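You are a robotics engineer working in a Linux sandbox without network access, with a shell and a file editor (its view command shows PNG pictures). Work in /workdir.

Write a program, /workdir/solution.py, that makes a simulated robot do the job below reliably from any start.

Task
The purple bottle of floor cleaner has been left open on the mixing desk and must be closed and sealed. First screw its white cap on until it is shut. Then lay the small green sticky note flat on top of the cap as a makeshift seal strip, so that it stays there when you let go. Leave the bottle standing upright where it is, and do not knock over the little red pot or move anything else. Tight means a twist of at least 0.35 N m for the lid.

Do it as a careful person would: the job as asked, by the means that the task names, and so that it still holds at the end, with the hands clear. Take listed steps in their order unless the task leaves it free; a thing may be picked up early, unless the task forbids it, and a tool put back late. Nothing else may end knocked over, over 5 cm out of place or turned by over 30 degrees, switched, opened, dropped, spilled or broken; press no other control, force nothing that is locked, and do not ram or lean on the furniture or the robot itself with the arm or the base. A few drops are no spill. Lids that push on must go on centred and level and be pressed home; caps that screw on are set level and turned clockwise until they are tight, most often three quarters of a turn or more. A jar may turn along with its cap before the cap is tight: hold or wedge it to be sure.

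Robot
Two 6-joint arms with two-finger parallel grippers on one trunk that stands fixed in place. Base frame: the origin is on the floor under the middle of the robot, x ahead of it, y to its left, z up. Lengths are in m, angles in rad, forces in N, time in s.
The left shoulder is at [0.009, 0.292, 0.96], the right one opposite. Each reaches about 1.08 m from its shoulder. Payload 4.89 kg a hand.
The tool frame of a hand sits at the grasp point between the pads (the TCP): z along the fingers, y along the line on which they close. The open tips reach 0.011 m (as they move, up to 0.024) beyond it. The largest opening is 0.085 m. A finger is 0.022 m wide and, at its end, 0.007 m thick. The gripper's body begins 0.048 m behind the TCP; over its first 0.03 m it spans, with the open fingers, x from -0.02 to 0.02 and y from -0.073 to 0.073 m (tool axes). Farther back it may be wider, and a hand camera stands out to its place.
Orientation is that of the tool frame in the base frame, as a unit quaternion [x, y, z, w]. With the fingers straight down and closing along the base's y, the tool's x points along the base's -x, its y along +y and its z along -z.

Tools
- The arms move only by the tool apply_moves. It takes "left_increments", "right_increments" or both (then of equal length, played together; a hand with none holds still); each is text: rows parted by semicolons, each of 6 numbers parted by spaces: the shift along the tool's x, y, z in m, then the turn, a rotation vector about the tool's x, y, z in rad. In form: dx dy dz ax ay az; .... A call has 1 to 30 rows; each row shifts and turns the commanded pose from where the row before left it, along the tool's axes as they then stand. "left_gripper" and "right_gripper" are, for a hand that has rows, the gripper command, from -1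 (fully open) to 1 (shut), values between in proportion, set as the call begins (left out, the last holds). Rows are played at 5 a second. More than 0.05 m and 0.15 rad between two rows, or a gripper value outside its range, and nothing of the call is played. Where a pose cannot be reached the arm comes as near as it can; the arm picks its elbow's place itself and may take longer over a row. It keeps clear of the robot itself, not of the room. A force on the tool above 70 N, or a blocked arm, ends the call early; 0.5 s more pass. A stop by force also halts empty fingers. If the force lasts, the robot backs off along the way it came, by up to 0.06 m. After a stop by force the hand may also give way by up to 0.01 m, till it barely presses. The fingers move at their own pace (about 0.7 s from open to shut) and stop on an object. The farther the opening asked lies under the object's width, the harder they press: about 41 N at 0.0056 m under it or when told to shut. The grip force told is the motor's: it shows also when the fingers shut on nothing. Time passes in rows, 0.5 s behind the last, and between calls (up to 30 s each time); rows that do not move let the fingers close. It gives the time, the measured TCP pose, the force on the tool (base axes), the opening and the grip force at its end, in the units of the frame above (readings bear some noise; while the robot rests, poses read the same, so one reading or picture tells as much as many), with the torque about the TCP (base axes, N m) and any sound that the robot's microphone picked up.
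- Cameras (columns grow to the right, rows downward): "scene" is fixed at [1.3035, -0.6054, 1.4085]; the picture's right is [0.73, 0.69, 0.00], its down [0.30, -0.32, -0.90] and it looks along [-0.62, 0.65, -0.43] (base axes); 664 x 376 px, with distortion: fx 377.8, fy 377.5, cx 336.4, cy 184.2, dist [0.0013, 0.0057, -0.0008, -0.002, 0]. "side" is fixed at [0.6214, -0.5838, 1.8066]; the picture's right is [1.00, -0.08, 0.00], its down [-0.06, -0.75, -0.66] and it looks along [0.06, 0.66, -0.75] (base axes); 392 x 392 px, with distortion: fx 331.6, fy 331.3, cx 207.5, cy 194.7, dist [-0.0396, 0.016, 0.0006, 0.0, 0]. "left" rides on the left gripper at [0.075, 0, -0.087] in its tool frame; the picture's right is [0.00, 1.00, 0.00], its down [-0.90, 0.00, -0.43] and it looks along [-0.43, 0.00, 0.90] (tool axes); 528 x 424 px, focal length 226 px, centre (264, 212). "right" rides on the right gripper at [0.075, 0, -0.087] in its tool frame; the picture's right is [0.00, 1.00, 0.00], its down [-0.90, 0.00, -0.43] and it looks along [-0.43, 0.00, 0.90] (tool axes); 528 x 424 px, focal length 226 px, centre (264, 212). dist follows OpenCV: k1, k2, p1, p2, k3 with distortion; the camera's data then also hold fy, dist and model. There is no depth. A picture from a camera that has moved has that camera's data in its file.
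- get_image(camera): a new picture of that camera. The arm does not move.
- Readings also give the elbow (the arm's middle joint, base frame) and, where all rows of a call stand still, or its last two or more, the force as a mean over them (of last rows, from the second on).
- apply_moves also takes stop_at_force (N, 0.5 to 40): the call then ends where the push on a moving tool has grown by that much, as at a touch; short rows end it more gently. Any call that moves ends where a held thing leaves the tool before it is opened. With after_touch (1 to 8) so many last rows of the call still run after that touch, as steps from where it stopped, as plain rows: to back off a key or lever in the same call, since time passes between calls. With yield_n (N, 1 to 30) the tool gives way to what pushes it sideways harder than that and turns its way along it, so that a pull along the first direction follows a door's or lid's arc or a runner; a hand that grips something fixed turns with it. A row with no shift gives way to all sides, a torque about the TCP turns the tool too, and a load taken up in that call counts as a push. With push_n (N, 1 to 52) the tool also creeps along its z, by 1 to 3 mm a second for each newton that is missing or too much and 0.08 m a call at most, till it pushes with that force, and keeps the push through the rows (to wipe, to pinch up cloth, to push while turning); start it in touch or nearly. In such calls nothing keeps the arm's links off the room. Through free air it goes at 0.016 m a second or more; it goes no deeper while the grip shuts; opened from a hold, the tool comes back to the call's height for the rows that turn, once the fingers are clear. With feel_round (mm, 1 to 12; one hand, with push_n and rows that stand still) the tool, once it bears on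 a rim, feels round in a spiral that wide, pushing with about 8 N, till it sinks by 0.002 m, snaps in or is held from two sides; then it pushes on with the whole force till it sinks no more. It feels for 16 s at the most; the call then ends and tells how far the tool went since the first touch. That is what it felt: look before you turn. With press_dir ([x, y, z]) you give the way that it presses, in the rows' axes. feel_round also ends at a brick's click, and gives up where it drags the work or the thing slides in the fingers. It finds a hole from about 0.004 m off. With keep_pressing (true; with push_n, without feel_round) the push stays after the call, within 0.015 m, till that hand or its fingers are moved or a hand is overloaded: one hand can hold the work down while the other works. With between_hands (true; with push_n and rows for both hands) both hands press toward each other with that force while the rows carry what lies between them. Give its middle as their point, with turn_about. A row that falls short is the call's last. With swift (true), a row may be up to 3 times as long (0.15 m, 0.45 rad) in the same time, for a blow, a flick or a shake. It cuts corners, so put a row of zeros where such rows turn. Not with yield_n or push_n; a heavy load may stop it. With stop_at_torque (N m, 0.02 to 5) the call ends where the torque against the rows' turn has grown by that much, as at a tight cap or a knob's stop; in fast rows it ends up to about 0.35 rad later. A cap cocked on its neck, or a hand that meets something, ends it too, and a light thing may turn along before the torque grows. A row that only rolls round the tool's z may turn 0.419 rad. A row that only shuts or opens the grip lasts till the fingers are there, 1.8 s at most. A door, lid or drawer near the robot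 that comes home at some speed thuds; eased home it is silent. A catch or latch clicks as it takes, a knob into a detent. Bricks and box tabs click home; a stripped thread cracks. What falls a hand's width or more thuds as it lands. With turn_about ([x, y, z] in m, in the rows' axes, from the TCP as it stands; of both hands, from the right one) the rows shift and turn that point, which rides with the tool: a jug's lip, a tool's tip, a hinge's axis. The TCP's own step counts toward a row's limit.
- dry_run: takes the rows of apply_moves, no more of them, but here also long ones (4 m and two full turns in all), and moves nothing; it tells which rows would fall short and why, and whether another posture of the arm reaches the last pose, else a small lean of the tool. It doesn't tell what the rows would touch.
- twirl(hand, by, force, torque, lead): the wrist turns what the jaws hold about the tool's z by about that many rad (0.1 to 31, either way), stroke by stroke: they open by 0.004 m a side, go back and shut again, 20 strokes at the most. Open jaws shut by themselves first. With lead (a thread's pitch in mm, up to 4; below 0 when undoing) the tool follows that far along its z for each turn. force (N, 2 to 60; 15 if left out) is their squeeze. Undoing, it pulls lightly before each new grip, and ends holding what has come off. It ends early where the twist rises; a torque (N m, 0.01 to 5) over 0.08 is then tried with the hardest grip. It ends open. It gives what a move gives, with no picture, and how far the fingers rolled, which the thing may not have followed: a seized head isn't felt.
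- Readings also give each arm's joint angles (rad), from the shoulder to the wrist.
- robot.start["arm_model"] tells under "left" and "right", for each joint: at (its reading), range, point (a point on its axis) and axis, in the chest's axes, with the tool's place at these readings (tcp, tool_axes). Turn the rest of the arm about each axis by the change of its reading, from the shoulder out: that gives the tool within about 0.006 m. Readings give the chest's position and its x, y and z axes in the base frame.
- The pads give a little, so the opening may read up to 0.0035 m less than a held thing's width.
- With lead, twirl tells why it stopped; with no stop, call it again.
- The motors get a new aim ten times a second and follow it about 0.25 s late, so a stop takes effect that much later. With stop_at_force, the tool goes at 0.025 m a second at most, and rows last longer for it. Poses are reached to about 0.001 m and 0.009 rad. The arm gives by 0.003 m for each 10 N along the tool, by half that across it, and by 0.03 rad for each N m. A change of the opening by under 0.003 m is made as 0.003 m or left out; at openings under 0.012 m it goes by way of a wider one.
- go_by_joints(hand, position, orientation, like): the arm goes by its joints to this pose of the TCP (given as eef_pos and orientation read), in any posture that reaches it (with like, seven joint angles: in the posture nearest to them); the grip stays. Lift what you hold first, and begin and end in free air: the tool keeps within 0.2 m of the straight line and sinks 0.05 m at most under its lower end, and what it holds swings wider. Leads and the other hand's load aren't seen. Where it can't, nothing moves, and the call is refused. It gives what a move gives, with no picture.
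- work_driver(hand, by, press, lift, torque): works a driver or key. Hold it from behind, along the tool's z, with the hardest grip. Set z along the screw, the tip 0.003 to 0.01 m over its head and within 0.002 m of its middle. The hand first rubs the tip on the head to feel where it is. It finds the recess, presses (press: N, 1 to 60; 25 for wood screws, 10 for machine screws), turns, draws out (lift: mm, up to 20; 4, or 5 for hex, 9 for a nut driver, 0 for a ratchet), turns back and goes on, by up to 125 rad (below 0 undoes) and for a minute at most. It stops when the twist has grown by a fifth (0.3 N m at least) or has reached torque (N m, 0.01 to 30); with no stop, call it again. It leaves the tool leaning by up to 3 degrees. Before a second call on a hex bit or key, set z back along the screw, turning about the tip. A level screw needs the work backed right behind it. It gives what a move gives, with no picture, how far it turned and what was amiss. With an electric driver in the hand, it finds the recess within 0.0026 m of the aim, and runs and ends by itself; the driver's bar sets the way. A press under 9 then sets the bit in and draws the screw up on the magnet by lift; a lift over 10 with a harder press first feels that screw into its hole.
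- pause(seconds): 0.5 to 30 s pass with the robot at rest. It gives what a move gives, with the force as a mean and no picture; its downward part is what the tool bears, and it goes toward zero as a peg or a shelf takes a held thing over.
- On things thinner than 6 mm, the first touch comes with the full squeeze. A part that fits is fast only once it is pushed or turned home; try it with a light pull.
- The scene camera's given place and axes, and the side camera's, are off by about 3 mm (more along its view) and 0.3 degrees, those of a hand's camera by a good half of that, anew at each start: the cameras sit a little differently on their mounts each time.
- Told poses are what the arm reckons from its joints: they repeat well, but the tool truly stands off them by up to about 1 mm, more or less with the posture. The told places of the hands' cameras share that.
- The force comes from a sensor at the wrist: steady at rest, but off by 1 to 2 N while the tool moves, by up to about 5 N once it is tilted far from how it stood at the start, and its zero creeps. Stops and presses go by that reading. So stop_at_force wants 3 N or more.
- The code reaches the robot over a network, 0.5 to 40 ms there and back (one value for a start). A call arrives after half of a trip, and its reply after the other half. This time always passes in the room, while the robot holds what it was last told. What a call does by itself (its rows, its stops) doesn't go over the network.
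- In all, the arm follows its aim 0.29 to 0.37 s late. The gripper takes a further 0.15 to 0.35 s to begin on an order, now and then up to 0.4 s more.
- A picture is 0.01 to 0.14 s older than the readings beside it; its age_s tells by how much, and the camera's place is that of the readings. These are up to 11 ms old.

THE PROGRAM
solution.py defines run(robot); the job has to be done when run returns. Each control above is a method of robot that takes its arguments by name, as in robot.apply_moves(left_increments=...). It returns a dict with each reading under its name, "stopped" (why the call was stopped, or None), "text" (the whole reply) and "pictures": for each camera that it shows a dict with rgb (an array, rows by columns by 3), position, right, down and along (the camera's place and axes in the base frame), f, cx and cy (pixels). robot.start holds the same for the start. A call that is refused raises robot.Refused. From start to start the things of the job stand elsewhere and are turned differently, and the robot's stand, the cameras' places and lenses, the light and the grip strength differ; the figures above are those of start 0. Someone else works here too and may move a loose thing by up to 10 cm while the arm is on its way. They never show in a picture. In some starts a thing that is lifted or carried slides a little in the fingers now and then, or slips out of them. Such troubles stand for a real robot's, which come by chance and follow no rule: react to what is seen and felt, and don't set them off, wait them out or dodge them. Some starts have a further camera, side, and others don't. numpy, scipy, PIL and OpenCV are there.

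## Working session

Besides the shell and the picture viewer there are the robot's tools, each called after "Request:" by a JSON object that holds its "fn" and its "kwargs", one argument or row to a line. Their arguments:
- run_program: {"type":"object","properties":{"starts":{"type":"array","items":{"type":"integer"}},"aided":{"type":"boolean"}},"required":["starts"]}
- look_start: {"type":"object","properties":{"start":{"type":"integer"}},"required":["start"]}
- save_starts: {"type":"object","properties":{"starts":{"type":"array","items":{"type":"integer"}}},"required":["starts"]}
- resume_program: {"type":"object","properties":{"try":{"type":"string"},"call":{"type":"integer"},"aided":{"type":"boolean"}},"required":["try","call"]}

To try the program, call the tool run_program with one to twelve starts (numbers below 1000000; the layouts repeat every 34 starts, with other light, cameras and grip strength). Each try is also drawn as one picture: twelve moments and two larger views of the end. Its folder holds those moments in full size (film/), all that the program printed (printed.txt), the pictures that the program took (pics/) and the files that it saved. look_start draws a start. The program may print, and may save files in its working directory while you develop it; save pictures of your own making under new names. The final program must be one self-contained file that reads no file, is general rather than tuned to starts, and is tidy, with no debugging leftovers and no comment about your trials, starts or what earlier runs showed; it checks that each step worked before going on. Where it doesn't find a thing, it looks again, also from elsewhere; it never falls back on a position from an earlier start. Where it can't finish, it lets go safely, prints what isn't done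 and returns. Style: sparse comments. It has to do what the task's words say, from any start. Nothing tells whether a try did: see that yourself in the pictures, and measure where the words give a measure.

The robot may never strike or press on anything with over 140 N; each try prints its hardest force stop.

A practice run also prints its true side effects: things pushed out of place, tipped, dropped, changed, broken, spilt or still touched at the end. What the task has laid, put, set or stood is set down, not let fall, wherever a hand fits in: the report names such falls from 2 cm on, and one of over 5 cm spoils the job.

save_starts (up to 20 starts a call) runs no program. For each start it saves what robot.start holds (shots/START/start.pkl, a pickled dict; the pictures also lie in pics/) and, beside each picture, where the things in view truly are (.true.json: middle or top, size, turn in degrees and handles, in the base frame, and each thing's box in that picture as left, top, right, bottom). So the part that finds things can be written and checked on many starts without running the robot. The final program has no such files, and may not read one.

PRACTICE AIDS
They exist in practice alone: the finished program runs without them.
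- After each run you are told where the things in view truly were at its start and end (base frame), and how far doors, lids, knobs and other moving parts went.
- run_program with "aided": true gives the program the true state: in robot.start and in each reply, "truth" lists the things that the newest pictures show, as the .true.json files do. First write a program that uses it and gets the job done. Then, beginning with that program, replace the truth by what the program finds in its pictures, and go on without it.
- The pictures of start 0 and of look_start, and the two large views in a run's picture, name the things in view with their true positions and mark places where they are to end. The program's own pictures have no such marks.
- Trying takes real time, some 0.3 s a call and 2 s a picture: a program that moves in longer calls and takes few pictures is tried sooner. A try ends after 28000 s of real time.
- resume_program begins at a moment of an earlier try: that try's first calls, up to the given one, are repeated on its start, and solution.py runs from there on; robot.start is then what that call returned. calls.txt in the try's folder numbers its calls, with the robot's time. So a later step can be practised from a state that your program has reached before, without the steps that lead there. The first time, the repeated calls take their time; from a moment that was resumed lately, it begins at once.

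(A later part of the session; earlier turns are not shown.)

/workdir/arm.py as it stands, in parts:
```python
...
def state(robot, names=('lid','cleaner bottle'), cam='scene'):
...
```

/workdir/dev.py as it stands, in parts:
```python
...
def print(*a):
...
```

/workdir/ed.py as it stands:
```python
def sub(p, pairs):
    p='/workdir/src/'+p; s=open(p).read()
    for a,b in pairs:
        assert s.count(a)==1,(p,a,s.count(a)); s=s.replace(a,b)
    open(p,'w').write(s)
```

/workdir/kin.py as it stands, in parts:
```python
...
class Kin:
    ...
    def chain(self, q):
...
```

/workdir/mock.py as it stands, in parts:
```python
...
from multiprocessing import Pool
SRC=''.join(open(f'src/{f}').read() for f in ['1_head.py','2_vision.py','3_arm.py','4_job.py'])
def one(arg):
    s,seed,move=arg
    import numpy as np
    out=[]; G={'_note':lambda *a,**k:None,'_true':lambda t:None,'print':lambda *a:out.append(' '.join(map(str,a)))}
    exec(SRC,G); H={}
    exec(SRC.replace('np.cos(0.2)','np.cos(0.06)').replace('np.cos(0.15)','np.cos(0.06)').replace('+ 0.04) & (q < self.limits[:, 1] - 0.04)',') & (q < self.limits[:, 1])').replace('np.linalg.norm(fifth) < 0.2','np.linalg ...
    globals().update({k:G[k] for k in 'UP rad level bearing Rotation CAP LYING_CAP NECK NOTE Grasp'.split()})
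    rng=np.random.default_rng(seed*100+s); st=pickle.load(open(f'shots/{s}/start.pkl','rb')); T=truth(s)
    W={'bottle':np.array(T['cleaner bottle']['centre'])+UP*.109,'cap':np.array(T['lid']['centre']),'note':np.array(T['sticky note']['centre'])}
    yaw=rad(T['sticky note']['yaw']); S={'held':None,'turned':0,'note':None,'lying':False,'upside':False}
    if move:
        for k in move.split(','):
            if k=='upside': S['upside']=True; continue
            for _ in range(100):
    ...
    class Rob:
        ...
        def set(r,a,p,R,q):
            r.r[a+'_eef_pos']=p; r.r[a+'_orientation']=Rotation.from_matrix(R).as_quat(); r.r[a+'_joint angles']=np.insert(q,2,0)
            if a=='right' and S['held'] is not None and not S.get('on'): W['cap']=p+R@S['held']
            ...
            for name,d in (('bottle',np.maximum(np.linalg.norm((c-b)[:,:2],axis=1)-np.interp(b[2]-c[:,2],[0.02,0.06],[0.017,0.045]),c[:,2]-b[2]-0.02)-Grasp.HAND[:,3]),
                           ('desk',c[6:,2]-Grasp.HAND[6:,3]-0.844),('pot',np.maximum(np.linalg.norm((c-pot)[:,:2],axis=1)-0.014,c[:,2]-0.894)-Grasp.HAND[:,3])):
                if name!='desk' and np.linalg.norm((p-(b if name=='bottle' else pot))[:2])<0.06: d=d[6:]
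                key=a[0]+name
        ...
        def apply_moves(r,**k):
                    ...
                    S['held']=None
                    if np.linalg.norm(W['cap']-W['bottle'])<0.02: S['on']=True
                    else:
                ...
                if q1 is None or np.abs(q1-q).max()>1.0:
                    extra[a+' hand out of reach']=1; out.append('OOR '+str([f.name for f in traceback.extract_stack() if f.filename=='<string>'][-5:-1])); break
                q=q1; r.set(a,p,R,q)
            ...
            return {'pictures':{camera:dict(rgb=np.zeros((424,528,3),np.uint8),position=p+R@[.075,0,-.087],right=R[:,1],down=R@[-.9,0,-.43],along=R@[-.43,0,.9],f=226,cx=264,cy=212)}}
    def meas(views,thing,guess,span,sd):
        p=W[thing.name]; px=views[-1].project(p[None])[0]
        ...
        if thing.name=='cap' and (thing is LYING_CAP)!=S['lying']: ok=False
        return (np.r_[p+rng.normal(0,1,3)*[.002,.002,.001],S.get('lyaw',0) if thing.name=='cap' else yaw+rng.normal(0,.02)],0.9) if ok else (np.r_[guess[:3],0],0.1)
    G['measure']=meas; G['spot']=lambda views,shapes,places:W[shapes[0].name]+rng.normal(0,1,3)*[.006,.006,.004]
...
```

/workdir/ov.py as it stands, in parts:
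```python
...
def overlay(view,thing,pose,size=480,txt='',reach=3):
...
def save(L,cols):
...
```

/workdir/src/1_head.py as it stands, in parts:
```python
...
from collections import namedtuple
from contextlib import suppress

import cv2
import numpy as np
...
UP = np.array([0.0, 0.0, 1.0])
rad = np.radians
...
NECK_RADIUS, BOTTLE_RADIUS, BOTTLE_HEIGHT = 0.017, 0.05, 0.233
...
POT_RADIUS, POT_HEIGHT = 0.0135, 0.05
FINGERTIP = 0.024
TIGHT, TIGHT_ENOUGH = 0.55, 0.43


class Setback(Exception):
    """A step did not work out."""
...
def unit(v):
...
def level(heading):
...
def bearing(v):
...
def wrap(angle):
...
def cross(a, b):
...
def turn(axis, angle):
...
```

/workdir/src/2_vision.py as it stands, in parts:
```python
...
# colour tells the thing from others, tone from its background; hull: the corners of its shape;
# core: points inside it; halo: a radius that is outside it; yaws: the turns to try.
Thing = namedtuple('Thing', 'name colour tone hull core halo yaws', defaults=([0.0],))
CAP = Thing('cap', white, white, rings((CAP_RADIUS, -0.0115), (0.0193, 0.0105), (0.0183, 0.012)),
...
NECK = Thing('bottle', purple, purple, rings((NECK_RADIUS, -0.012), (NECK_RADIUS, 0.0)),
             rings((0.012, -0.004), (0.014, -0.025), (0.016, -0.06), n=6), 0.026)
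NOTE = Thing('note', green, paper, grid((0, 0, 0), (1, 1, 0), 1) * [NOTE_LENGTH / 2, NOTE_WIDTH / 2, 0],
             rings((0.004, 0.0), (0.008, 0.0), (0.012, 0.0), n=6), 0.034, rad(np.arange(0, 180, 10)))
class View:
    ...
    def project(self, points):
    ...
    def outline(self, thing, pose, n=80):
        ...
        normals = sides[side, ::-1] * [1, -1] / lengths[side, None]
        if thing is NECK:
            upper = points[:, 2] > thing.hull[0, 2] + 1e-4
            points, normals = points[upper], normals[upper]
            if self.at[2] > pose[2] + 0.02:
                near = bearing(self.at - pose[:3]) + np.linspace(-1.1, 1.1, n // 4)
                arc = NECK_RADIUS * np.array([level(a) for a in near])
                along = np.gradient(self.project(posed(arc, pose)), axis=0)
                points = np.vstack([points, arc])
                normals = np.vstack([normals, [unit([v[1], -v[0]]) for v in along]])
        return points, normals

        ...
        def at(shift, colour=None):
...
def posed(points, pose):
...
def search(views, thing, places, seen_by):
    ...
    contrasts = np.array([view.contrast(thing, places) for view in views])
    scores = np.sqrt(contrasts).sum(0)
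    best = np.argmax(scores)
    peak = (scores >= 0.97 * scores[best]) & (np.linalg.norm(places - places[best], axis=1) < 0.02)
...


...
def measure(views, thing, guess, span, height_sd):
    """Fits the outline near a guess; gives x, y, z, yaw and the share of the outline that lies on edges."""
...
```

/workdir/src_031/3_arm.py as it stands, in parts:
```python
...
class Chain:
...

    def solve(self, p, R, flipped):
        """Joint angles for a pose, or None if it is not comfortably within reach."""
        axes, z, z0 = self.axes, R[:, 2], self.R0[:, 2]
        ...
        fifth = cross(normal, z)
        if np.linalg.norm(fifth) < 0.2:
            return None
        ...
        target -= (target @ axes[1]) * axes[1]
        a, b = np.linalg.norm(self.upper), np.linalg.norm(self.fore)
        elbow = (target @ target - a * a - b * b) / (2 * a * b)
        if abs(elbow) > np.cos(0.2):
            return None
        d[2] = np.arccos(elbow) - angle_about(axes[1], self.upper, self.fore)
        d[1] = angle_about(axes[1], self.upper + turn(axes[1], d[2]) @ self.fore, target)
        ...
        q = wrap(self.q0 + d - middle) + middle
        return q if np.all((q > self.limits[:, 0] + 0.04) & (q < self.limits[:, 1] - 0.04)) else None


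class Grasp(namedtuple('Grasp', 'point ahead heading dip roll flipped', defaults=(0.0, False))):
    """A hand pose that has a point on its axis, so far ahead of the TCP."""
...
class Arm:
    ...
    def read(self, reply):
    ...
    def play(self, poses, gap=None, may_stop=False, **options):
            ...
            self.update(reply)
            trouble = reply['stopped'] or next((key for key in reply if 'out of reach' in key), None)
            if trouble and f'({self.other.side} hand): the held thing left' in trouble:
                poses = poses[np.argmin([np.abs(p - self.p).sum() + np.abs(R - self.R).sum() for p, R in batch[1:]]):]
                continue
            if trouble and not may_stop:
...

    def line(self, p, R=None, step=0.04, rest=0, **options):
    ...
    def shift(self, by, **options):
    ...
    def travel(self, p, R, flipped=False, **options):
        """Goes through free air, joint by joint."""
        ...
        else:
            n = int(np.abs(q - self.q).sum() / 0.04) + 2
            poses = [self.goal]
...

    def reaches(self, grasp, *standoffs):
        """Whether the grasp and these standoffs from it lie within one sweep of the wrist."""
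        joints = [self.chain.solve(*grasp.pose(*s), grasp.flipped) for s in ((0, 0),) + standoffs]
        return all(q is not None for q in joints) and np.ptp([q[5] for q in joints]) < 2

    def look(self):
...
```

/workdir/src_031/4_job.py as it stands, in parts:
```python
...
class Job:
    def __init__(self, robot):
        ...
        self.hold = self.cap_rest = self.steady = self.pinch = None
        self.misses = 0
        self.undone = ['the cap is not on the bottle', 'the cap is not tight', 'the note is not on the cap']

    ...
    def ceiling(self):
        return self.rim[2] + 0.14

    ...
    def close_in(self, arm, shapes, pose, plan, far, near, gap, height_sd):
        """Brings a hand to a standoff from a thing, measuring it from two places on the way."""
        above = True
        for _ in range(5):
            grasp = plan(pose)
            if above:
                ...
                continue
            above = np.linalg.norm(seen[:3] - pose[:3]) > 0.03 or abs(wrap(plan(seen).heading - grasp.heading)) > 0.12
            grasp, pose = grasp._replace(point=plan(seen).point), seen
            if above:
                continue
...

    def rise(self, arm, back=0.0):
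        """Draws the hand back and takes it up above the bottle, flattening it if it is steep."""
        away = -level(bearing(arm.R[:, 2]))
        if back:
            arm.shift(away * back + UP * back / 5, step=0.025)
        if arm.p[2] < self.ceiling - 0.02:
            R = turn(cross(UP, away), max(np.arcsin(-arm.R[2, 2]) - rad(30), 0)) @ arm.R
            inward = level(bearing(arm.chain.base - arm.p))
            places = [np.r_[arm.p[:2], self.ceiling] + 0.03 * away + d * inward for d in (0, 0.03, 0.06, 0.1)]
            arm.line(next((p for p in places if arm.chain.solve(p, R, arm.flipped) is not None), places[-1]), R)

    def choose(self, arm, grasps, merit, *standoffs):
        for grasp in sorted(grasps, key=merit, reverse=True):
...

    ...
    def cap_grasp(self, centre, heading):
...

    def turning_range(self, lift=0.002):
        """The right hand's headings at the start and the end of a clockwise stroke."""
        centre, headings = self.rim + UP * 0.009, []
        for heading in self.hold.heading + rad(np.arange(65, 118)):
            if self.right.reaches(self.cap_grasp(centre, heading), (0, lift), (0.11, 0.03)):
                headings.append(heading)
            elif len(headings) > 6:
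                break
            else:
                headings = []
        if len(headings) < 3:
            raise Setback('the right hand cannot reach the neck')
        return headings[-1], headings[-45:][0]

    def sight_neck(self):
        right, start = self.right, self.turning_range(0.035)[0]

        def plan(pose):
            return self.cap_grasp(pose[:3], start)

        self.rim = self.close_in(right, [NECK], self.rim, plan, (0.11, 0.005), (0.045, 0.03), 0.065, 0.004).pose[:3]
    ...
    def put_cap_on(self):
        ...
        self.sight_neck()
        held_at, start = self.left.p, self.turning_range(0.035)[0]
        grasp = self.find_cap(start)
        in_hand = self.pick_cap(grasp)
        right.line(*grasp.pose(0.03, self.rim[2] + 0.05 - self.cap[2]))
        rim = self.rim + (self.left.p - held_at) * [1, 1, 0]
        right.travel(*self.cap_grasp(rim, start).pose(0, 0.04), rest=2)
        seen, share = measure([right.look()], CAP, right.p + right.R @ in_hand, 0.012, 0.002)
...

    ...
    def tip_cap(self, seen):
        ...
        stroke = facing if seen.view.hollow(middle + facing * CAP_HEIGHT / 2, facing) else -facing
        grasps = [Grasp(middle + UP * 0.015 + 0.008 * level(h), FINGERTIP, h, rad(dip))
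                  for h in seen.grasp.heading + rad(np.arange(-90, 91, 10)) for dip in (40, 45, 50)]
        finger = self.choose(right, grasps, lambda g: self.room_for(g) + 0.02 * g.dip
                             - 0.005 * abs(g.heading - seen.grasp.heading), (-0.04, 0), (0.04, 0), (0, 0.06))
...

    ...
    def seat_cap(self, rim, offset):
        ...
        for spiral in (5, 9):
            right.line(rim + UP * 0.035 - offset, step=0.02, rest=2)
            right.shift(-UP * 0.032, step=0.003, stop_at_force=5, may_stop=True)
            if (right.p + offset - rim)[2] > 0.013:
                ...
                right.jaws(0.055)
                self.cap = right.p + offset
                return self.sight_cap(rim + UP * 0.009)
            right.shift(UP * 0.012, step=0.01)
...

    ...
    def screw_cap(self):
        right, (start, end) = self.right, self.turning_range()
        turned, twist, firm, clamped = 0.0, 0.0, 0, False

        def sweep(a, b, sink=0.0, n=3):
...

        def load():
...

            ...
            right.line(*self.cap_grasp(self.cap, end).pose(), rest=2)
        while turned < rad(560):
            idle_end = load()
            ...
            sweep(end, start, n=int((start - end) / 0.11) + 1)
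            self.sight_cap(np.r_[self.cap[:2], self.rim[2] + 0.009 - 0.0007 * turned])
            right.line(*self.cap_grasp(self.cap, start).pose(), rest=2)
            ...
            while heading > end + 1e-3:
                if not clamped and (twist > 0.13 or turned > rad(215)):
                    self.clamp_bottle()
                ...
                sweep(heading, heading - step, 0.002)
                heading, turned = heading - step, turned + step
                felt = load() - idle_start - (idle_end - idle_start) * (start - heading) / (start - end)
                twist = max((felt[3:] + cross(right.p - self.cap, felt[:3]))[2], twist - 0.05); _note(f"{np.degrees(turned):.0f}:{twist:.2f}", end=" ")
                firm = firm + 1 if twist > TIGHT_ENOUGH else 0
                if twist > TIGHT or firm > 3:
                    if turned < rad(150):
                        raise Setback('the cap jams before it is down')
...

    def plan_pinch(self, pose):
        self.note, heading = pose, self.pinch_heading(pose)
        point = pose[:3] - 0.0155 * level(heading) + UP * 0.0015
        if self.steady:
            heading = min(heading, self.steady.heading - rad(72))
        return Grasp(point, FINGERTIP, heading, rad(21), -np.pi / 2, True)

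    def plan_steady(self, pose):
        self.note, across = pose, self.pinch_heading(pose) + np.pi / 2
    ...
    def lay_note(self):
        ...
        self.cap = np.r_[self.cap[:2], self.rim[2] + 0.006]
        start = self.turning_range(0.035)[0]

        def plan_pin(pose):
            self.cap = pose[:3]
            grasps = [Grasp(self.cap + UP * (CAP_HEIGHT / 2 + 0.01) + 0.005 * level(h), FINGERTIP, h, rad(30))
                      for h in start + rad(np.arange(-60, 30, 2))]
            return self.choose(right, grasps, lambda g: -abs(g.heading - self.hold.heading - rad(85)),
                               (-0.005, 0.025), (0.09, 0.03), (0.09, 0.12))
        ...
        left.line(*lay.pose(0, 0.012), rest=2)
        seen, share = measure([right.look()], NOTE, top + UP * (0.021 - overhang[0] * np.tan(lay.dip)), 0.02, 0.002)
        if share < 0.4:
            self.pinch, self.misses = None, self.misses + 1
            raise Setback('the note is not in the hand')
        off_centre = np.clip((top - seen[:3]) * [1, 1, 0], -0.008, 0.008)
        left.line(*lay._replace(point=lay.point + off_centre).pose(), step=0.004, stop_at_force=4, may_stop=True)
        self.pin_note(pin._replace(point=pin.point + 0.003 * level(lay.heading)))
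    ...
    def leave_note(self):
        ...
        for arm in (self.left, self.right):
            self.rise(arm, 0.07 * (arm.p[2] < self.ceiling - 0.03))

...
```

```bash
cd /workdir && python - <<'E'
from ed import sub
sub('2_vision.py',[
("""# core: points inside it; halo: a radius that is outside it; yaws: the turns to try.
Thing = namedtuple('Thing', 'name colour tone hull core halo yaws', defaults=([0.0],))""",
"""# core: points inside it; halo: a radius that is outside it; yaws: the turns to try; cut: where its outline begins.
Thing = namedtuple('Thing', 'name colour tone hull core halo yaws cut', defaults=([0.0], (-1, -1, -1)))"""),
("(0.016, -0.06), n=6), 0.026)","(0.016, -0.06), n=6), 0.026, cut=(-1, -1, -0.0119))"),
("""        if thing is NECK:
            upper = points[:, 2] > thing.hull[0, 2] + 1e-4
            points, normals = points[upper], normals[upper]
            if self.at[2] > pose[2] + 0.02:
                near = bearing(self.at - pose[:3]) + np.linspace(-1.1, 1.1, n // 4)
                arc = NECK_RADIUS * np.array([level(a) for a in near])
                along = np.gradient(self.project(posed(arc, pose)), axis=0)
                points = np.vstack([points, arc])
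                normals = np.vstack([normals, [unit([v[1], -v[0]]) for v in along]])
""","""        kept = np.all(points > thing.cut, axis=1)
        points, normals = points[kept], normals[kept]
        if thing is NECK and self.at[2] > pose[2] + 0.02:
            near = bearing(self.at - pose[:3]) + np.linspace(-1.1, 1.1, n // 4)
            arc = NECK_RADIUS * np.array([level(a) for a in near])
            along = np.gradient(self.project(posed(arc, pose)), axis=0)
            points = np.vstack([points, arc])
            normals = np.vstack([normals, [unit([v[1], -v[0]]) for v in along]])
"""),
("""    scores = np.sqrt(contrasts).sum(0)
""","""    scores = np.sqrt(contrasts).sum(0) * (1 + (np.sum(contrasts > 0.2, axis=0) >= 2))
"""),
])
sub('3_arm.py',[
("""    def solve(self, p, R, flipped):
        \"\"\"Joint angles for a pose, or None if it is not comfortably within reach.\"\"\"""",
"""    def solve(self, p, R, flipped, spare=0.001):
        \"\"\"Joint angles for a pose, or None if it is not within reach with so much to spare.\"\"\""""),
("np.linalg.norm(fifth) < 0.2:","np.linalg.norm(fifth) < 0.12 + 15 * spare:"),
("""        a, b = np.linalg.norm(self.upper), np.linalg.norm(self.fore)
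        elbow = (target @ target - a * a - b * b) / (2 * a * b)
        if abs(elbow) > np.cos(0.2):
            return None
        d[2] = np.arccos(elbow) - angle_about""","""        a, b, c = (np.linalg.norm(v) for v in (self.upper, self.fore, target))
        if not abs(a - b) < c < a + b - spare:
            return None
        d[2] = np.arccos((c * c - a * a - b * b) / (2 * a * b)) - angle_about"""),
("return q if np.all((q > self.limits[:, 0] + 0.04) & (q < self.limits[:, 1] - 0.04)) else None",
 "return q if np.all(np.abs(q - middle) < np.ptp(self.limits, axis=1) / 2 - 10 * spare) else None"),
("joints = [self.chain.solve(*grasp.pose(*s), grasp.flipped) for","joints = [self.chain.solve(*grasp.pose(*s), grasp.flipped, 0.006) for"),
("""            trouble = reply['stopped'] or next((key for key in reply if 'out of reach' in key), None)
""","""            trouble = reply['stopped']
            if any('out of reach' in key for key in reply) and np.linalg.norm(self.p - batch[-1][0]) > 0.004:
                trouble = trouble or 'fell short of its place'
"""),
])
sub('4_job.py',[
("        self.misses = 0\n","        self.turned, self.misses = 0.0, 0\n"),
("""        away = -level(bearing(arm.R[:, 2]))
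        if back:
            arm.shift(away * back + UP * back / 5, step=0.025)
        if arm.p[2] < self.ceiling - 0.02:
            R = turn(cross(UP, away), max(np.arcsin(-arm.R[2, 2]) - rad(30), 0)) @ arm.R
            inward = level(bearing(arm.chain.base - arm.p))
            places = [np.r_[arm.p[:2], self.ceiling] + 0.03 * away + d * inward for d in (0, 0.03, 0.06, 0.1)]
            arm.line(next((p for p in places if arm.chain.solve(p, R, arm.flipped) is not None), places[-1]), R)
""","""        if arm.p[2] > self.ceiling - 0.03:
            return
        away = -level(bearing(arm.R[:, 2]))
        if back:
            arm.shift(away * back + UP * back / 5, step=0.025)
        R = turn(cross(UP, away), max(np.arcsin(-arm.R[2, 2]) - rad(30), 0)) @ arm.R
        inward = level(bearing(arm.chain.base - arm.p))
        places = [np.r_[arm.p[:2], self.ceiling] + 0.03 * away + d * inward for d in (0, 0.03, 0.06, 0.1)]
        arm.line(next((p for p in places if arm.chain.solve(p, R, arm.flipped, 0.006) is not None), places[-1]), R)
"""),
("""            self.rise(arm, 0.07 * (arm.p[2] < self.ceiling - 0.03))""","""            self.rise(arm, 0.07)"""),
("""    def turning_range(self, lift=0.002):
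        \"\"\"The right hand's headings at the start and the end of a clockwise stroke.\"\"\"
        centre, headings = self.rim + UP * 0.009, []
        for heading in self.hold.heading + rad(np.arange(65, 118)):
            if self.right.reaches(self.cap_grasp(centre, heading), (0, lift), (0.11, 0.03)):
                headings.append(heading)
            elif len(headings) > 6:
                break
            else:
                headings = []
        if len(headings) < 3:
            raise Setback('the right hand cannot reach the neck')
        return headings[-1], headings[-45:][0]

    def sight_neck(self):
        right, start = self.right, self.turning_range(0.035)[0]

        def plan(pose):
            return self.cap_grasp(pose[:3], start)
""","""    def turning_range(self, centre, *standoffs):
        \"\"\"The right hand's headings at the start and the end of a clockwise stroke that spares the left hand.\"\"\"
        apart = []
        for degrees in range(55, 118):
            if self.right.reaches(self.cap_grasp(centre, self.hold.heading + rad(degrees)), *standoffs):
                apart.append(degrees)
            elif len(apart) > 16:
                break
            else:
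                apart = apart if degrees > 68 and apart[:1] == [55] else []
        if not apart:
            raise Setback('the right hand cannot reach the neck')
        end = max(apart[0], apart[-1] - 44, min(65, apart[-1] - 9))
        return self.hold.heading + rad([apart[-1], end])

    def seat_heading(self):
        return self.turning_range(self.rim, (0, 0.026), (0.035, 0.04), (0.11, 0.005), (0.11, 0.14))[0]

    def sight_neck(self):
        right, start = self.right, self.seat_heading()

        def plan(pose):
            return self.cap_grasp(pose[:3], start)
"""),
("held_at, start = self.left.p, self.turning_range(0.035)[0]","held_at, start = self.left.p, self.seat_heading()"),
("right.travel(*self.cap_grasp(rim, start).pose(0, 0.04), rest=2)","right.travel(*self.cap_grasp(rim, start).pose(0.035, 0.04), rest=2)"),
("right.line(rim + UP * 0.035 - offset, step=0.02, rest=2)\n            right.shift(-UP * 0.032,","right.line(rim + UP * 0.026 - offset, step=0.015, rest=2)\n            right.shift(-UP * 0.023,"),
("                self.cap = right.p + offset\n","                self.cap, self.turned = right.p + offset, 0.0\n"),
("""        right, (start, end) = self.right, self.turning_range()
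        turned, twist, firm, clamped = 0.0, 0.0, 0, False
""","""        right, (start, end) = self.right, self.turning_range(self.cap, (0.08, 0.05))
        twist, firm, clamped = 0.0, 0, False
"""),
("while turned < rad(560)","while self.turned < rad(560)"),
("0.0007 * turned]","0.0007 * self.turned]"),
("(twist > 0.13 or turned > rad(215))","(twist > 0.2 or self.turned > rad(215))"),
("heading, turned = heading - step, turned + step","heading, self.turned = heading - step, self.turned + step"),
("np.degrees(turned)","np.degrees(self.turned)"),
("if turned < rad(150)","if self.turned < rad(150)"),
("""        if self.steady:
            heading = min(heading, self.steady.heading - rad(72))
        return Grasp(point, FINGERTIP, heading, rad(21), -np.pi / 2, True)
""","""        if self.steady:
            heading = min(heading, self.steady.heading - rad(72))
        grasps = [Grasp(point, FINGERTIP, h, rad(21), -np.pi / 2, True) for h in heading + rad(np.arange(-30, 31, 3))]
        return self.choose(self.left, grasps, lambda g: -abs(g.heading - heading), (0.06, 0.11), (0.07, 0.33))
"""),
("        start = self.turning_range(0.035)[0]\n\n        def plan_pin","\n        def plan_pin"),
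("for h in start + rad(np.arange(-60, 30, 2))]","for h in self.hold.heading + rad(np.arange(45, 126, 2))]"),
("""        seen, share = measure([right.look()], NOTE, top + UP * (0.021 - overhang[0] * np.tan(lay.dip)), 0.02, 0.002)
        if share < 0.4:
            self.pinch, self.misses = None, self.misses + 1
            raise Setback('the note is not in the hand')
        off_centre = np.clip((top - seen[:3]) * [1, 1, 0], -0.008, 0.008)
""","""        held = NOTE._replace(hull=NOTE.hull @ turn((0, 1, 0), -lay.dip), cut=(-0.008, -1, -1),
                             yaws=lay.heading + rad(np.arange(-50, 51, 10)))
        seen, share = measure([right.look()], held, top + UP * (0.021 - overhang[0] * np.tan(lay.dip)), 0.02, 0.002)
        if share < 0.5 and left.gap < 0.0002:
            self.pinch, self.misses = None, self.misses + 1
            raise Setback('the note is not in the hand')
        off_centre = np.clip((top - seen[:3]) * [1, 1, 0], -0.01, 0.01) * (share >= 0.5) + 0.002 * level(lay.heading)
"""),
])
E
python - <<'E'
s=open('/workdir/mock.py').read()
s=s.replace("""    exec(SRC.replace('np.cos(0.2)','np.cos(0.06)').replace('np.cos(0.15)','np.cos(0.06)').replace('+ 0.04) & (q < self.limits[:, 1] - 0.04)',') & (q < self.limits[:, 1])').replace('np.linalg.norm(fifth) < 0.2','np.linalg.norm(fifth) < 0.03'),H)""","""    exec(SRC.replace('spare=0.001','spare=0.0002').replace('< 0.12 + 15','< 0.03 + 15'),H)""")
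s=s.replace("-Grasp.HAND[6:,3]-0.844","-Grasp.HAND[6:,3]-0.826")
s=s.replace("S['on']=True","S['on']=True; W['cap']=W['bottle']+UP*(0.009-0.0005*S['turned'])")
s=s.replace("np.r_[p+rng.normal(0,1,3)*[.002,.002,.001],","np.r_[p+bias[views[-1].f[0]==227]*(0.6+0.4*rng.random())*(level(bearing(views[-1].axes[2]))-0.4*UP)+rng.normal(0,1,3)*.0007,")
s=s.replace("f=226,","f=226+(camera=='right'),").replace("    def meas(","    bias=dict(zip((False,True),rng.uniform(-.005,.005,2)))\n    def meas(")
open('/workdir/mock.py','w').write(s)
E
python mock.py all 4
cat > t10.py <<'E'
from ov import *
import glob
L=[]
for d in sorted(glob.glob(f'runs/{sys.argv[1]}_*')):
    for i,e in enumerate(pickle.load(open(d+'/log.pkl','rb'))):
        if e[0]=='measure' and e[2]=='note' and e[4]==(0.02,0.002):
            v=View(e[1][0]); u=level(bearing(v.axes[2])); M=np.array([u,-cross(UP,u)])*1000
            held=NOTE._replace(hull=NOTE.hull @ turn((0, 1, 0), -rad(12)), cut=(-0.008, -1, -1),yaws=bearing(u)-rad(85)+rad(np.arange(-50,51,10)))
            pose,q=measure([v],held,e[3],*e[4]); print(d,M@(pose[:3]-e[5][0]),'%.2f'%q); L.append(overlay(v,held,pose,200))
save(L,5)
E
python t10.py 031
```

```text
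2 0 FAIL ['Setback: the right hand cannot reach the neck @put_cap_on/sight_neck/seat_heading/turning_range', 'Not done: the cap is not on the bottle; the cap is not tight; the note is not on the cap (the right hand cannot reach the neck @pu']  
7 3 OK ["OOR ['run', 'retry', 'put_cap_on', 'line']", 'Setback: the right hand fell short of its place @retry/put_cap_on/line/play']  
15 0 OK ["OOR ['run', 'retry', 'put_cap_on', 'line']", 'Setback: the right hand fell short of its place @retry/put_cap_on/line/play']  
21 1 OK ['Setback: row too long']  
27 0 FAIL ["OOR ['run', 'leave_cap', 'rise', 'line']", "OOR ['leave_cap', 'rise', 'shift', 'line']"]  
27 2 FAIL ["OOR ['leave_cap', 'rise', 'shift', 'line']", 'Not done: the note is not on the cap (the right hand fell short of its place @rise/shift/line/play).']  
129 of 136 calls 203
runs/031_start0 [-0.2 -1.1] 0.87
runs/031_start1 [-1.6  0.5] 0.93
runs/031_start11 [-3.5 -0.4] 0.80
runs/031_start14 [-1.1  0.7] 0.89
runs/031_start3 [1.1 0.9] 0.84
runs/031_start5 [-1.1  1.8] 0.97
runs/031_start7 [-0.6  1. ] 0.88
runs/031_start8 [1.  0.7] 0.80
runs/031_start9 [0.6 1.7] 0.88
```

```bash
cd /workdir && python - <<'E'
from ed import sub
sub('1_head.py',[("from contextlib import suppress\n","from contextlib import suppress\nfrom itertools import groupby\n")])
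sub('3_arm.py',[(".sum() / 0.04) + 2",".sum() / 0.015) + 2")])
sub('4_job.py',[("""        apart = []
        for degrees in range(55, 118):
            if self.right.reaches(self.cap_grasp(centre, self.hold.heading + rad(degrees)), *standoffs):
                apart.append(degrees)
            elif len(apart) > 16:
                break
            else:
                apart = apart if degrees > 68 and apart[:1] == [55] else []
        if not apart:
""","""        def reached(degrees):
            return self.right.reaches(self.cap_grasp(centre, self.hold.heading + rad(degrees)), *standoffs)

        apart = max((list(span) for ok, span in groupby(range(55, 118), reached) if ok), key=len, default=None)
        if not apart:
""")])
s=open('/workdir/mock.py').read()
s=s.replace("""out.append('OOR '+str(""","""out.append(f'OOR {a} q{q.round(2)} {None if q1 is None else q1.round(2)} '+str(""").replace("b[:130]","b[:190]")
open('/workdir/mock.py','w').write(s)
E
python mock.py 2,7,15,21,27 12
```

```text
2 4 FAIL ['Setback: the right hand cannot reach its place @lay_note/close_in/plan_pin/choose', 'Not done: the note is not on the cap (the right hand cannot reach its place @lay_note/close_in/plan_pin/choose).']  
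7 3 OK ["OOR right q[-0.09  1.18  0.27  1.95  0.56  2.14] None ['run', 'retry', 'put_cap_on', 'line']", 'Setback: the right hand fell short of its place @retry/put_cap_on/line/play']  
7 7 OK ["OOR right q[-0.09  1.19  0.25  1.94  0.56  2.14] None ['run', 'retry', 'put_cap_on', 'line']", 'Setback: the right hand fell short of its place @retry/put_cap_on/line/play']  
7 10 OK ["OOR right q[-0.09  1.21  0.23  1.92  0.56  2.13] None ['run', 'retry', 'put_cap_on', 'line']", 'Setback: the right hand fell short of its place @retry/put_cap_on/line/play']  
7 11 OK ["OOR right q[-0.1   1.2   0.23  1.91  0.56  2.12] None ['run', 'retry', 'put_cap_on', 'line']", 'Setback: the right hand fell short of its place @retry/put_cap_on/line/play']  
15 0 OK ["OOR right q[-0.09  1.21  0.22  1.91  0.56  2.12] None ['run', 'retry', 'put_cap_on', 'line']", 'Setback: the right hand fell short of its place @retry/put_cap_on/line/play']  
27 0 FAIL ["OOR right q[-1.68 -0.93  2.33  0.81  0.6   0.89] None ['run', 'leave_cap', 'rise', 'line']", "OOR right q[-1.68 -0.93  2.33  0.81  0.6   0.89] None ['leave_cap', 'rise', 'shift', 'line']"]  
27 2 FAIL ["OOR right q[-1.53 -0.94  2.39  1.08  0.53  1.14] None ['leave_cap', 'rise', 'shift', 'line']", 'Not done: the note is not on the cap (the right hand fell short of its place @rise/shift/line/play).']  
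27 4 FAIL ["OOR right q[-1.64 -0.94  2.35  0.86  0.58  0.95] None ['run', 'leave_cap', 'rise', 'line']", "OOR right q[-1.64 -0.94  2.35  0.86  0.58  0.95] None ['leave_cap', 'rise', 'shift', 'line']"]  
27 5 FAIL ["OOR right q[-1.67 -0.93  2.34  0.82  0.6   0.9 ] None ['run', 'leave_cap', 'rise', 'line']", "OOR right q[-1.67 -0.93  2.34  0.82  0.6   0.9 ] None ['leave_cap', 'rise', 'shift', 'line']"]  
27 6 FAIL ["OOR right q[-1.66 -0.93  2.34  0.84  0.59  0.91] None ['run', 'leave_cap', 'rise', 'line']", "OOR right q[-1.66 -0.93  2.34  0.84  0.59  0.91] None ['leave_cap', 'rise', 'shift', 'line']"]  
27 9 FAIL ["OOR right q[-1.55 -0.93  2.38  1.04  0.54  1.1 ] None ['leave_cap', 'rise', 'shift', 'line']", 'Not done: the note is not on the cap (the right hand fell short of its place @rise/shift/line/play).']  
50 of 60 calls 294
```

```bash
cd /workdir && python - <<'E'
from ed import sub
s=open('src/4_job.py').read()
a=s.index("    def rise(self"); b=s.index("    def choose(self")
s=s[:a]+'''    def rise(self, arm, back=0.0, over=CEILING):
        """Draws the hand back and takes it up above the bottle, flattening it if it is steep."""
        def nearest(places, R):
            return next((p for p in places if arm.chain.solve(p, R, arm.flipped, 0.006) is not None), places[-1])

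        if arm.p[2] > self.rim[2] + over - 0.03:
            return
        away, inward = -level(bearing(arm.R[:, 2])), level(bearing(arm.chain.base - arm.p))
        if back:
            arm.line(nearest([arm.p + d * (away + UP / 5) for d in (back, back / 2)], arm.R), step=0.025)
        R = turn(cross(UP, away), max(np.arcsin(-arm.R[2, 2]) - rad(30), 0)) @ arm.R
        above = np.r_[arm.p[:2], self.rim[2] + over] + 0.03 * away
        arm.line(nearest([above + d * inward for d in (0, 0.03, -0.03, 0.06, -0.06, 0.1)], R), R)

'''+s[b:]
open('src/4_job.py','w').write(s)
sub('1_head.py',[("FINGERTIP = 0.024\n","FINGERTIP = 0.024\nCEILING = 0.14  # height over the bottle's rim at which the hands travel\n")])
sub('4_job.py',[("return self.rim[2] + 0.14","return self.rim[2] + CEILING"),("(0.11, 0.005), (0.11, 0.14))","(0.11, 0.005), (0.11, CEILING))"),
("        right.line(*grasp.pose(0.03, self.rim[2] + 0.05 - self.cap[2]))\n","        self.rise(right, over=0.06)\n"),
("""FINGERTIP, h, rad(30))
                      for h in self.hold.heading + rad(np.arange(45, 126, 2))]
            return self.choose(right, grasps, lambda g: -abs(g.heading - self.hold.heading - rad(85)),""",
"""FINGERTIP, h, rad(dip))
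                      for h in self.hold.heading + rad(np.arange(45, 126, 2)) for dip in (30, 25, 20)]
            return self.choose(right, grasps, lambda g: g.dip - abs(g.heading - self.hold.heading - rad(85)),"""),
])
E
python mock.py all 8; python mock.py all 4 cap
```

```text
9 6 OK ['Setback: cannot get a clear look at the note @move_note/take_note/peel_note/close_in']  
272 of 272 calls 291
12 0 OK [] {'rbottle': (-8, ['put_cap_on', 'pick_cap', 'line'])} {'b': [858.0, -54.0], 'n': [735.0, 113.0]}
136 of 136 calls 270
```

```bash
cd /workdir && python - <<'E'
from ed import sub
sub('4_job.py',[("""        above = True
        for _ in range(5):
""","""        above, turns = True, 0
        for _ in range(6):
"""),
("""            above = np.linalg.norm(seen[:3] - pose[:3]) > 0.03 or abs(wrap(plan(seen).heading - grasp.heading)) > 0.12
            grasp, pose = grasp._replace(point=plan(seen).point), seen
""","""            better = plan(seen)
            veers = turns < 2 and abs(wrap(better.heading - grasp.heading)) > 0.12
            above, turns = veers or np.linalg.norm(seen[:3] - pose[:3]) > 0.03, turns + veers
            grasp, pose = grasp._replace(point=better.point), seen
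""")])
E
python mock.py all 3 bottle;  python mock.py all 3 note; python mock.py all 2 upside
```

```text
0 1 FAIL ['Setback: the right hand cannot reach the neck @put_cap_on/sight_neck/seat_heading/turning_range', 'Not done: the cap is not on the bottle; the cap is not tight; the note is not on the cap (the right hand cannot reach the neck @put_cap_on/sight_neck/seat_heading/turning_range).']  {'b': [1052.0, 33.0], 'n': [806.0, 113.0]}
2 0 FAIL ['Setback: the right hand cannot reach the neck @put_cap_on/sight_neck/seat_heading/turning_range', 'Not done: the cap is not on the bottle; the cap is not tight; the note is not on the cap (the right hand cannot reach the neck @put_cap_on/sight_neck/seat_heading/turning_range).']  {'b': [1002.0, 88.0], 'n': [806.0, 113.0]}
5 1 OK [] {'rbottle': (-16, ['put_cap_on', 'pick_cap', 'line'])} {'b': [873.0, -147.0], 'n': [735.0, 113.0]}
7 1 FAIL ['Setback: the right hand cannot reach the neck @put_cap_on/sight_neck/seat_heading/turning_range', 'Not done: the cap is not on the bottle; the cap is not tight; the note is not on the cap (the right hand cannot reach the neck @put_cap_on/sight_neck/seat_heading/turning_range).']  {'b': [929.0, 243.0], 'n': [806.0, 113.0]}
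16 1 FAIL ['Setback: the right hand cannot reach the neck @put_cap_on/sight_neck/seat_heading/turning_range', 'Not done: the cap is not on the bottle; the cap is not tight; the note is not on the cap (the right hand cannot reach the neck @put_cap_on/sight_neck/seat_heading/turning_range).']  {'b': [979.0, 187.0], 'n': [771.0, 149.0]}
18 1 FAIL ['Setback: the right hand cannot reach the neck @put_cap_on/sight_neck/seat_heading/turning_range', 'Not done: the cap is not on the bottle; the cap is not tight; the note is not on the cap (the right hand cannot reach the neck @put_cap_on/sight_neck/seat_heading/turning_range).']  {'b': [1003.0, 89.0], 'n': [806.0, 113.0]}
95 of 102 calls 319
6 2 OK [] {'lbottle': (-13, ['flick_note', 'pinch_note', 'line'])} {'b': [689.0, 31.0], 'n': [790.0, 99.0]}
27 0 FAIL ['Setback: the left hand cannot reach its place @take_note/close_in/plan_pinch/choose', 'Not done: the note is not on the cap (the left hand cannot reach its place @take_note/close_in/plan_pinch/choose).']  {'b': [472.0, -484.0], 'n': [559.0, -441.0]}
101 of 102 calls 263multiprocessing.pool.RemoteTraceback: 
"""
Traceback (most recent call last):
  File "/workdir/mock.py", line 90, in one
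    G['run'](r)
    ~~~~~~~~^^^
  File "<string>", line 983, in run
  File "<string>", line 483, in run
  File "<string>", line 495, in retry
  File "<string>", line 660, in put_cap_on
  File "<string>", line 684, in find_cap
  File "<string>", line 737, in tip_cap
  File "<string>", line 736, in dbg
NameError: name '_TRUTH' is not defined
"""

The above exception was the direct cause of the following exception:

Traceback (most recent call last):
  File "/workdir/mock.py", line 96, in <module>
    res=Pool().map(one,[(s,k,mv) for s in L for k in range(int(sys.argv[2]))],1)
NameError: name '_TRUTH' is not defined
```

```bash
cd /workdir && python - <<'E'
import pickle
print([e[:2] for e in pickle.load(open('runs/026_start6/state.pkl','rb'))['steps']])
E
for r in 028 029 030; do echo == $r; cut -c1-170 runs/${r}_start6/dev.txt | tail -22; done
```

```text
[('hold_bottle', 6), ('put_cap_on', 17), ('leave_cap', 35), ('put_cap_on', 38), ('leave_cap', 57), ('put_cap_on', 60), ('put_cap_on', 83), ('seat_cap', 105), ('leave_cap', 118), ('put_cap_on', 121), ('seat_cap', 142), ('leave_cap', 155), ('put_cap_on', 158), ('seat_cap', 179), ('leave_cap', 192), ('leave_cap', 195), ('release_bottle', 197)]
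== 028
> find_cap c122 t212 Lgap 54.4 Rgap 60.9 FL [1.7 2.6 8.1] FR [-2.1 -2.5  0.8]
   0 c125 cap1 q1.00 err [-1.  -0.   6.3] tilt 180 y100 b130.0
      lying q0.80 yaw 84   1 c125 lying1 q0.80 err [-7.2 -0.3  4.7] tilt 180 y100 b130.0
   2 c127 cap2 q0.96 err [-0.2 -0.4  5.5] tilt 180 y100 b130.0
      lying q0.54 yaw 63   3 c127 lying2 q0.54 err [-6.3  0.4  4.5] tilt 180 y100 b130.0
> lay_cap_over c127 t220 Lgap 54.4 Rgap 65.5 FL [1.6 2.5 8.2] FR [-1.6 -2.8  0.5]
      stop 130 stopped in row 3 (right hand): the held thing left the tool; the commanded pose is now the
!! 130 Setback the right hand stopped in row 3 (right hand): the held thing left the tool; the commanded pose is now the measured one
== 029
      lying q1.00 yaw 76   5 c149 lying1 q1.00 err [-2.2 -0.1 -3.3] tilt 90 y-15 b130.0
   6 c151 cap2 q0.57 err [ 3.2 -0.3 -1.1] tilt 90 y-15 b130.0
      lying q1.00 yaw 76   7 c151 lying2 q1.00 err [-1.6 -0.2 -4.3] tilt 90 y-15 b130.0
> tip_cap c151 t266 Lgap 54.4 Rgap 65.5 FL [1.1 3.  8.1] FR [-1.3 -2.6  1.1]
## tip_cap [('sticky note', [0.735, 0.114, 0.894], -45.0, 0), ('lid', [0.96, -0.096, 0.853], -65.0, 180), ('earplug pot', [0.735, 0.114, 0.869], -45.0, 0)] gaps 54.4 0.0 
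!! 160 Setback: the right hand right hand out of reach, approached as far as the arm can
> leave_cap c160 t280 Lgap 54.4 Rgap 0.0 FL [1.8 2.9 7.7] FR [-1.3 -2.1  1.3]
> find_cap c163 t284 Lgap 54.4 Rgap 60.5 FL [1.4 2.9 7.7] FR [-1.7 -2.2  0. ]
!! 164 Setback: the right hand right hand out of reach, approached as far as the arm can
> leave_cap c164 t285 Lgap 54.4 Rgap 60.5 FL [1.7 2.9 7.7] FR [-0.8 -1.2  0.8]
> find_cap c166 t288 Lgap 54.4 Rgap 60.5 FL [1.1 3.7 7.4] FR [-1.4 -2.   0.3]
   8 c170 cap1 q1.00 err [-0.3 -0.4  5.2] tilt 180 y-65 b130.0
      lying q0.70 yaw 135   9 c170 lying1 q0.70 err [-10.2  -0.7   4.5] tilt 180 y-65 b130.0
   10 c175 cap1 q1.00 err [-0.5 -0.5  6. ] tilt 180 y-65 b130.0
      lying q0.81 yaw 71   11 c175 lying1 q0.81 err [-6.4 -0.3  4. ] tilt 180 y-65 b130.0
   12 c177 cap2 q0.93 err [-0.3 -1.   5.5] tilt 180 y-65 b130.0
      lying q0.56 yaw 85   13 c177 lying2 q0.56 err [-5.6 -1.4  3.6] tilt 180 y-65 b130.0
> lay_cap_over c177 t308 Lgap 54.4 Rgap 65.1 FL [0.7 3.3 8.7] FR [-1.9 -2.7  1.2]
## lay_cap_over [('sticky note', [0.735, 0.114, 0.894], -45.0, 0), ('lid', [0.961, -0.082, 0.861], 169.0, 90), ('earplug pot', [0.735, 0.114, 0.869], -45.0, 0)] gaps 54.4
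!! 189 Setback: the right hand right hand out of reach, approached as far as the arm can
> leave_cap c189 t332 Lgap 54.4 Rgap 55.2 FL [1.1 3.  8.7] FR [-1.7 -1.8  0.3]
!! 192 Setback the right hand right hand out of reach, approached as far as the arm can
== 030
   6 c144 cap1 q1.00 err [-1.5 -0.   6. ] tilt 180 y171 b130.0
      lying q0.80 yaw 74   7 c144 lying1 q0.80 err [-7.5 -0.2  4.2] tilt 180 y171 b130.0
   8 c146 cap2 q0.95 err [-0.6 -0.3  5.3] tilt 180 y171 b130.0
      lying q0.56 yaw 60   9 c146 lying2 q0.56 err [-6.4  0.2  3.8] tilt 180 y171 b130.0
> lay_cap_over c146 t258 Lgap 54.4 Rgap 65.1 FL [1.2 2.4 8. ] FR [-1.6 -2.7  1. ]
      stop 151 stopped in row 20 (right hand): the held thing left the tool; the commanded pose is now th
      heard 151 thud
!! 151 Setback: the right hand stopped in row 20 (right hand): the held thing left the tool; the commanded pose is now the measured one
> leave_cap c151 t271 Lgap 54.4 Rgap 0.0 FL [2.1 2.3 7.6] FR [-1.7 -2.7  0.6]
> find_cap c154 t276 Lgap 54.4 Rgap 60.1 FL [1.7 2.3 8.1] FR [-2.  -2.9  0.7]
   10 c158 cap1 q0.99 err [-0.8 -0.4  6.1] tilt 180 y-41 b130.0
      lying q0.90 yaw 72   11 c158 lying1 q0.90 err [-5.  -0.5  1.6] tilt 180 y-41 b130.0
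   12 c163 cap1 q0.99 err [-0.3 -0.5  6. ] tilt 180 y-41 b130.0
      lying q0.80 yaw 74   13 c163 lying1 q0.80 err [-6.6 -0.8  4.5] tilt 180 y-41 b130.0
   14 c165 cap2 q0.95 err [ 0.1 -0.9  5.4] tilt 180 y-41 b130.0
      lying q0.58 yaw 74   15 c165 lying2 q0.58 err [-5.8 -1.1  4.2] tilt 180 y-41 b130.0
> lay_cap_over c165 t297 Lgap 54.4 Rgap 65.1 FL [1.9 2.7 8. ] FR [-1.3 -2.6  1.1]
      stop 170 stopped in row 26 (right hand): the held thing left the tool; the commanded pose is now th
      heard 170 thud
!! 170 Setback: the right hand stopped in row 26 (right hand): the held thing left the tool; the commanded pose is now the measured one
> leave_cap c170 t310 Lgap 54.4 Rgap 0.0 FL [2.1 2.8 8. ] FR [-1.1 -1.8  1.1]
!! 173 Setback the right hand stopped in row 26 (right hand): the held thing left the tool; the commanded pose is now the measured one
```

```bash
cd /workdir && python - <<'E'
import pickle
print([e[:2] for e in pickle.load(open('runs/029_start6/state.pkl','rb'))['steps']])
E
sed -n '1,3p;148,162p' runs/029_start6/calls.txt | cut -c1-200; python lv.py 4 029_start6:7,7w,8w,9w
```

```text
[('find_cap', 122), ('lay_cap_over', 127), ('leave_cap', 139), ('find_cap', 142), ('leave_cap', 143), ('find_cap', 145), ('tip_cap', 151), ('leave_cap', 160), ('find_cap', 163), ('leave_cap', 164), ('find_cap', 166), ('lay_cap_over', 177), ('leave_cap', 189)]
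1 2.7 s apply_moves
2 4.0 s apply_moves
3 4.0 s get_image
148 261.4 s apply_moves
149 261.4 s get_image
150 266.0 s apply_moves
151 266.0 s get_image
152 268.5 s apply_moves
153 269.8 s apply_moves
154 270.8 s apply_moves
155 273.1 s apply_moves
156 274.6 s apply_moves
157 277.6 s apply_moves
158 278.7 s apply_moves
159 278.7 s get_image
160 280.4 s apply_moves
161 281.9 s apply_moves
162 283.3 s apply_moves
```

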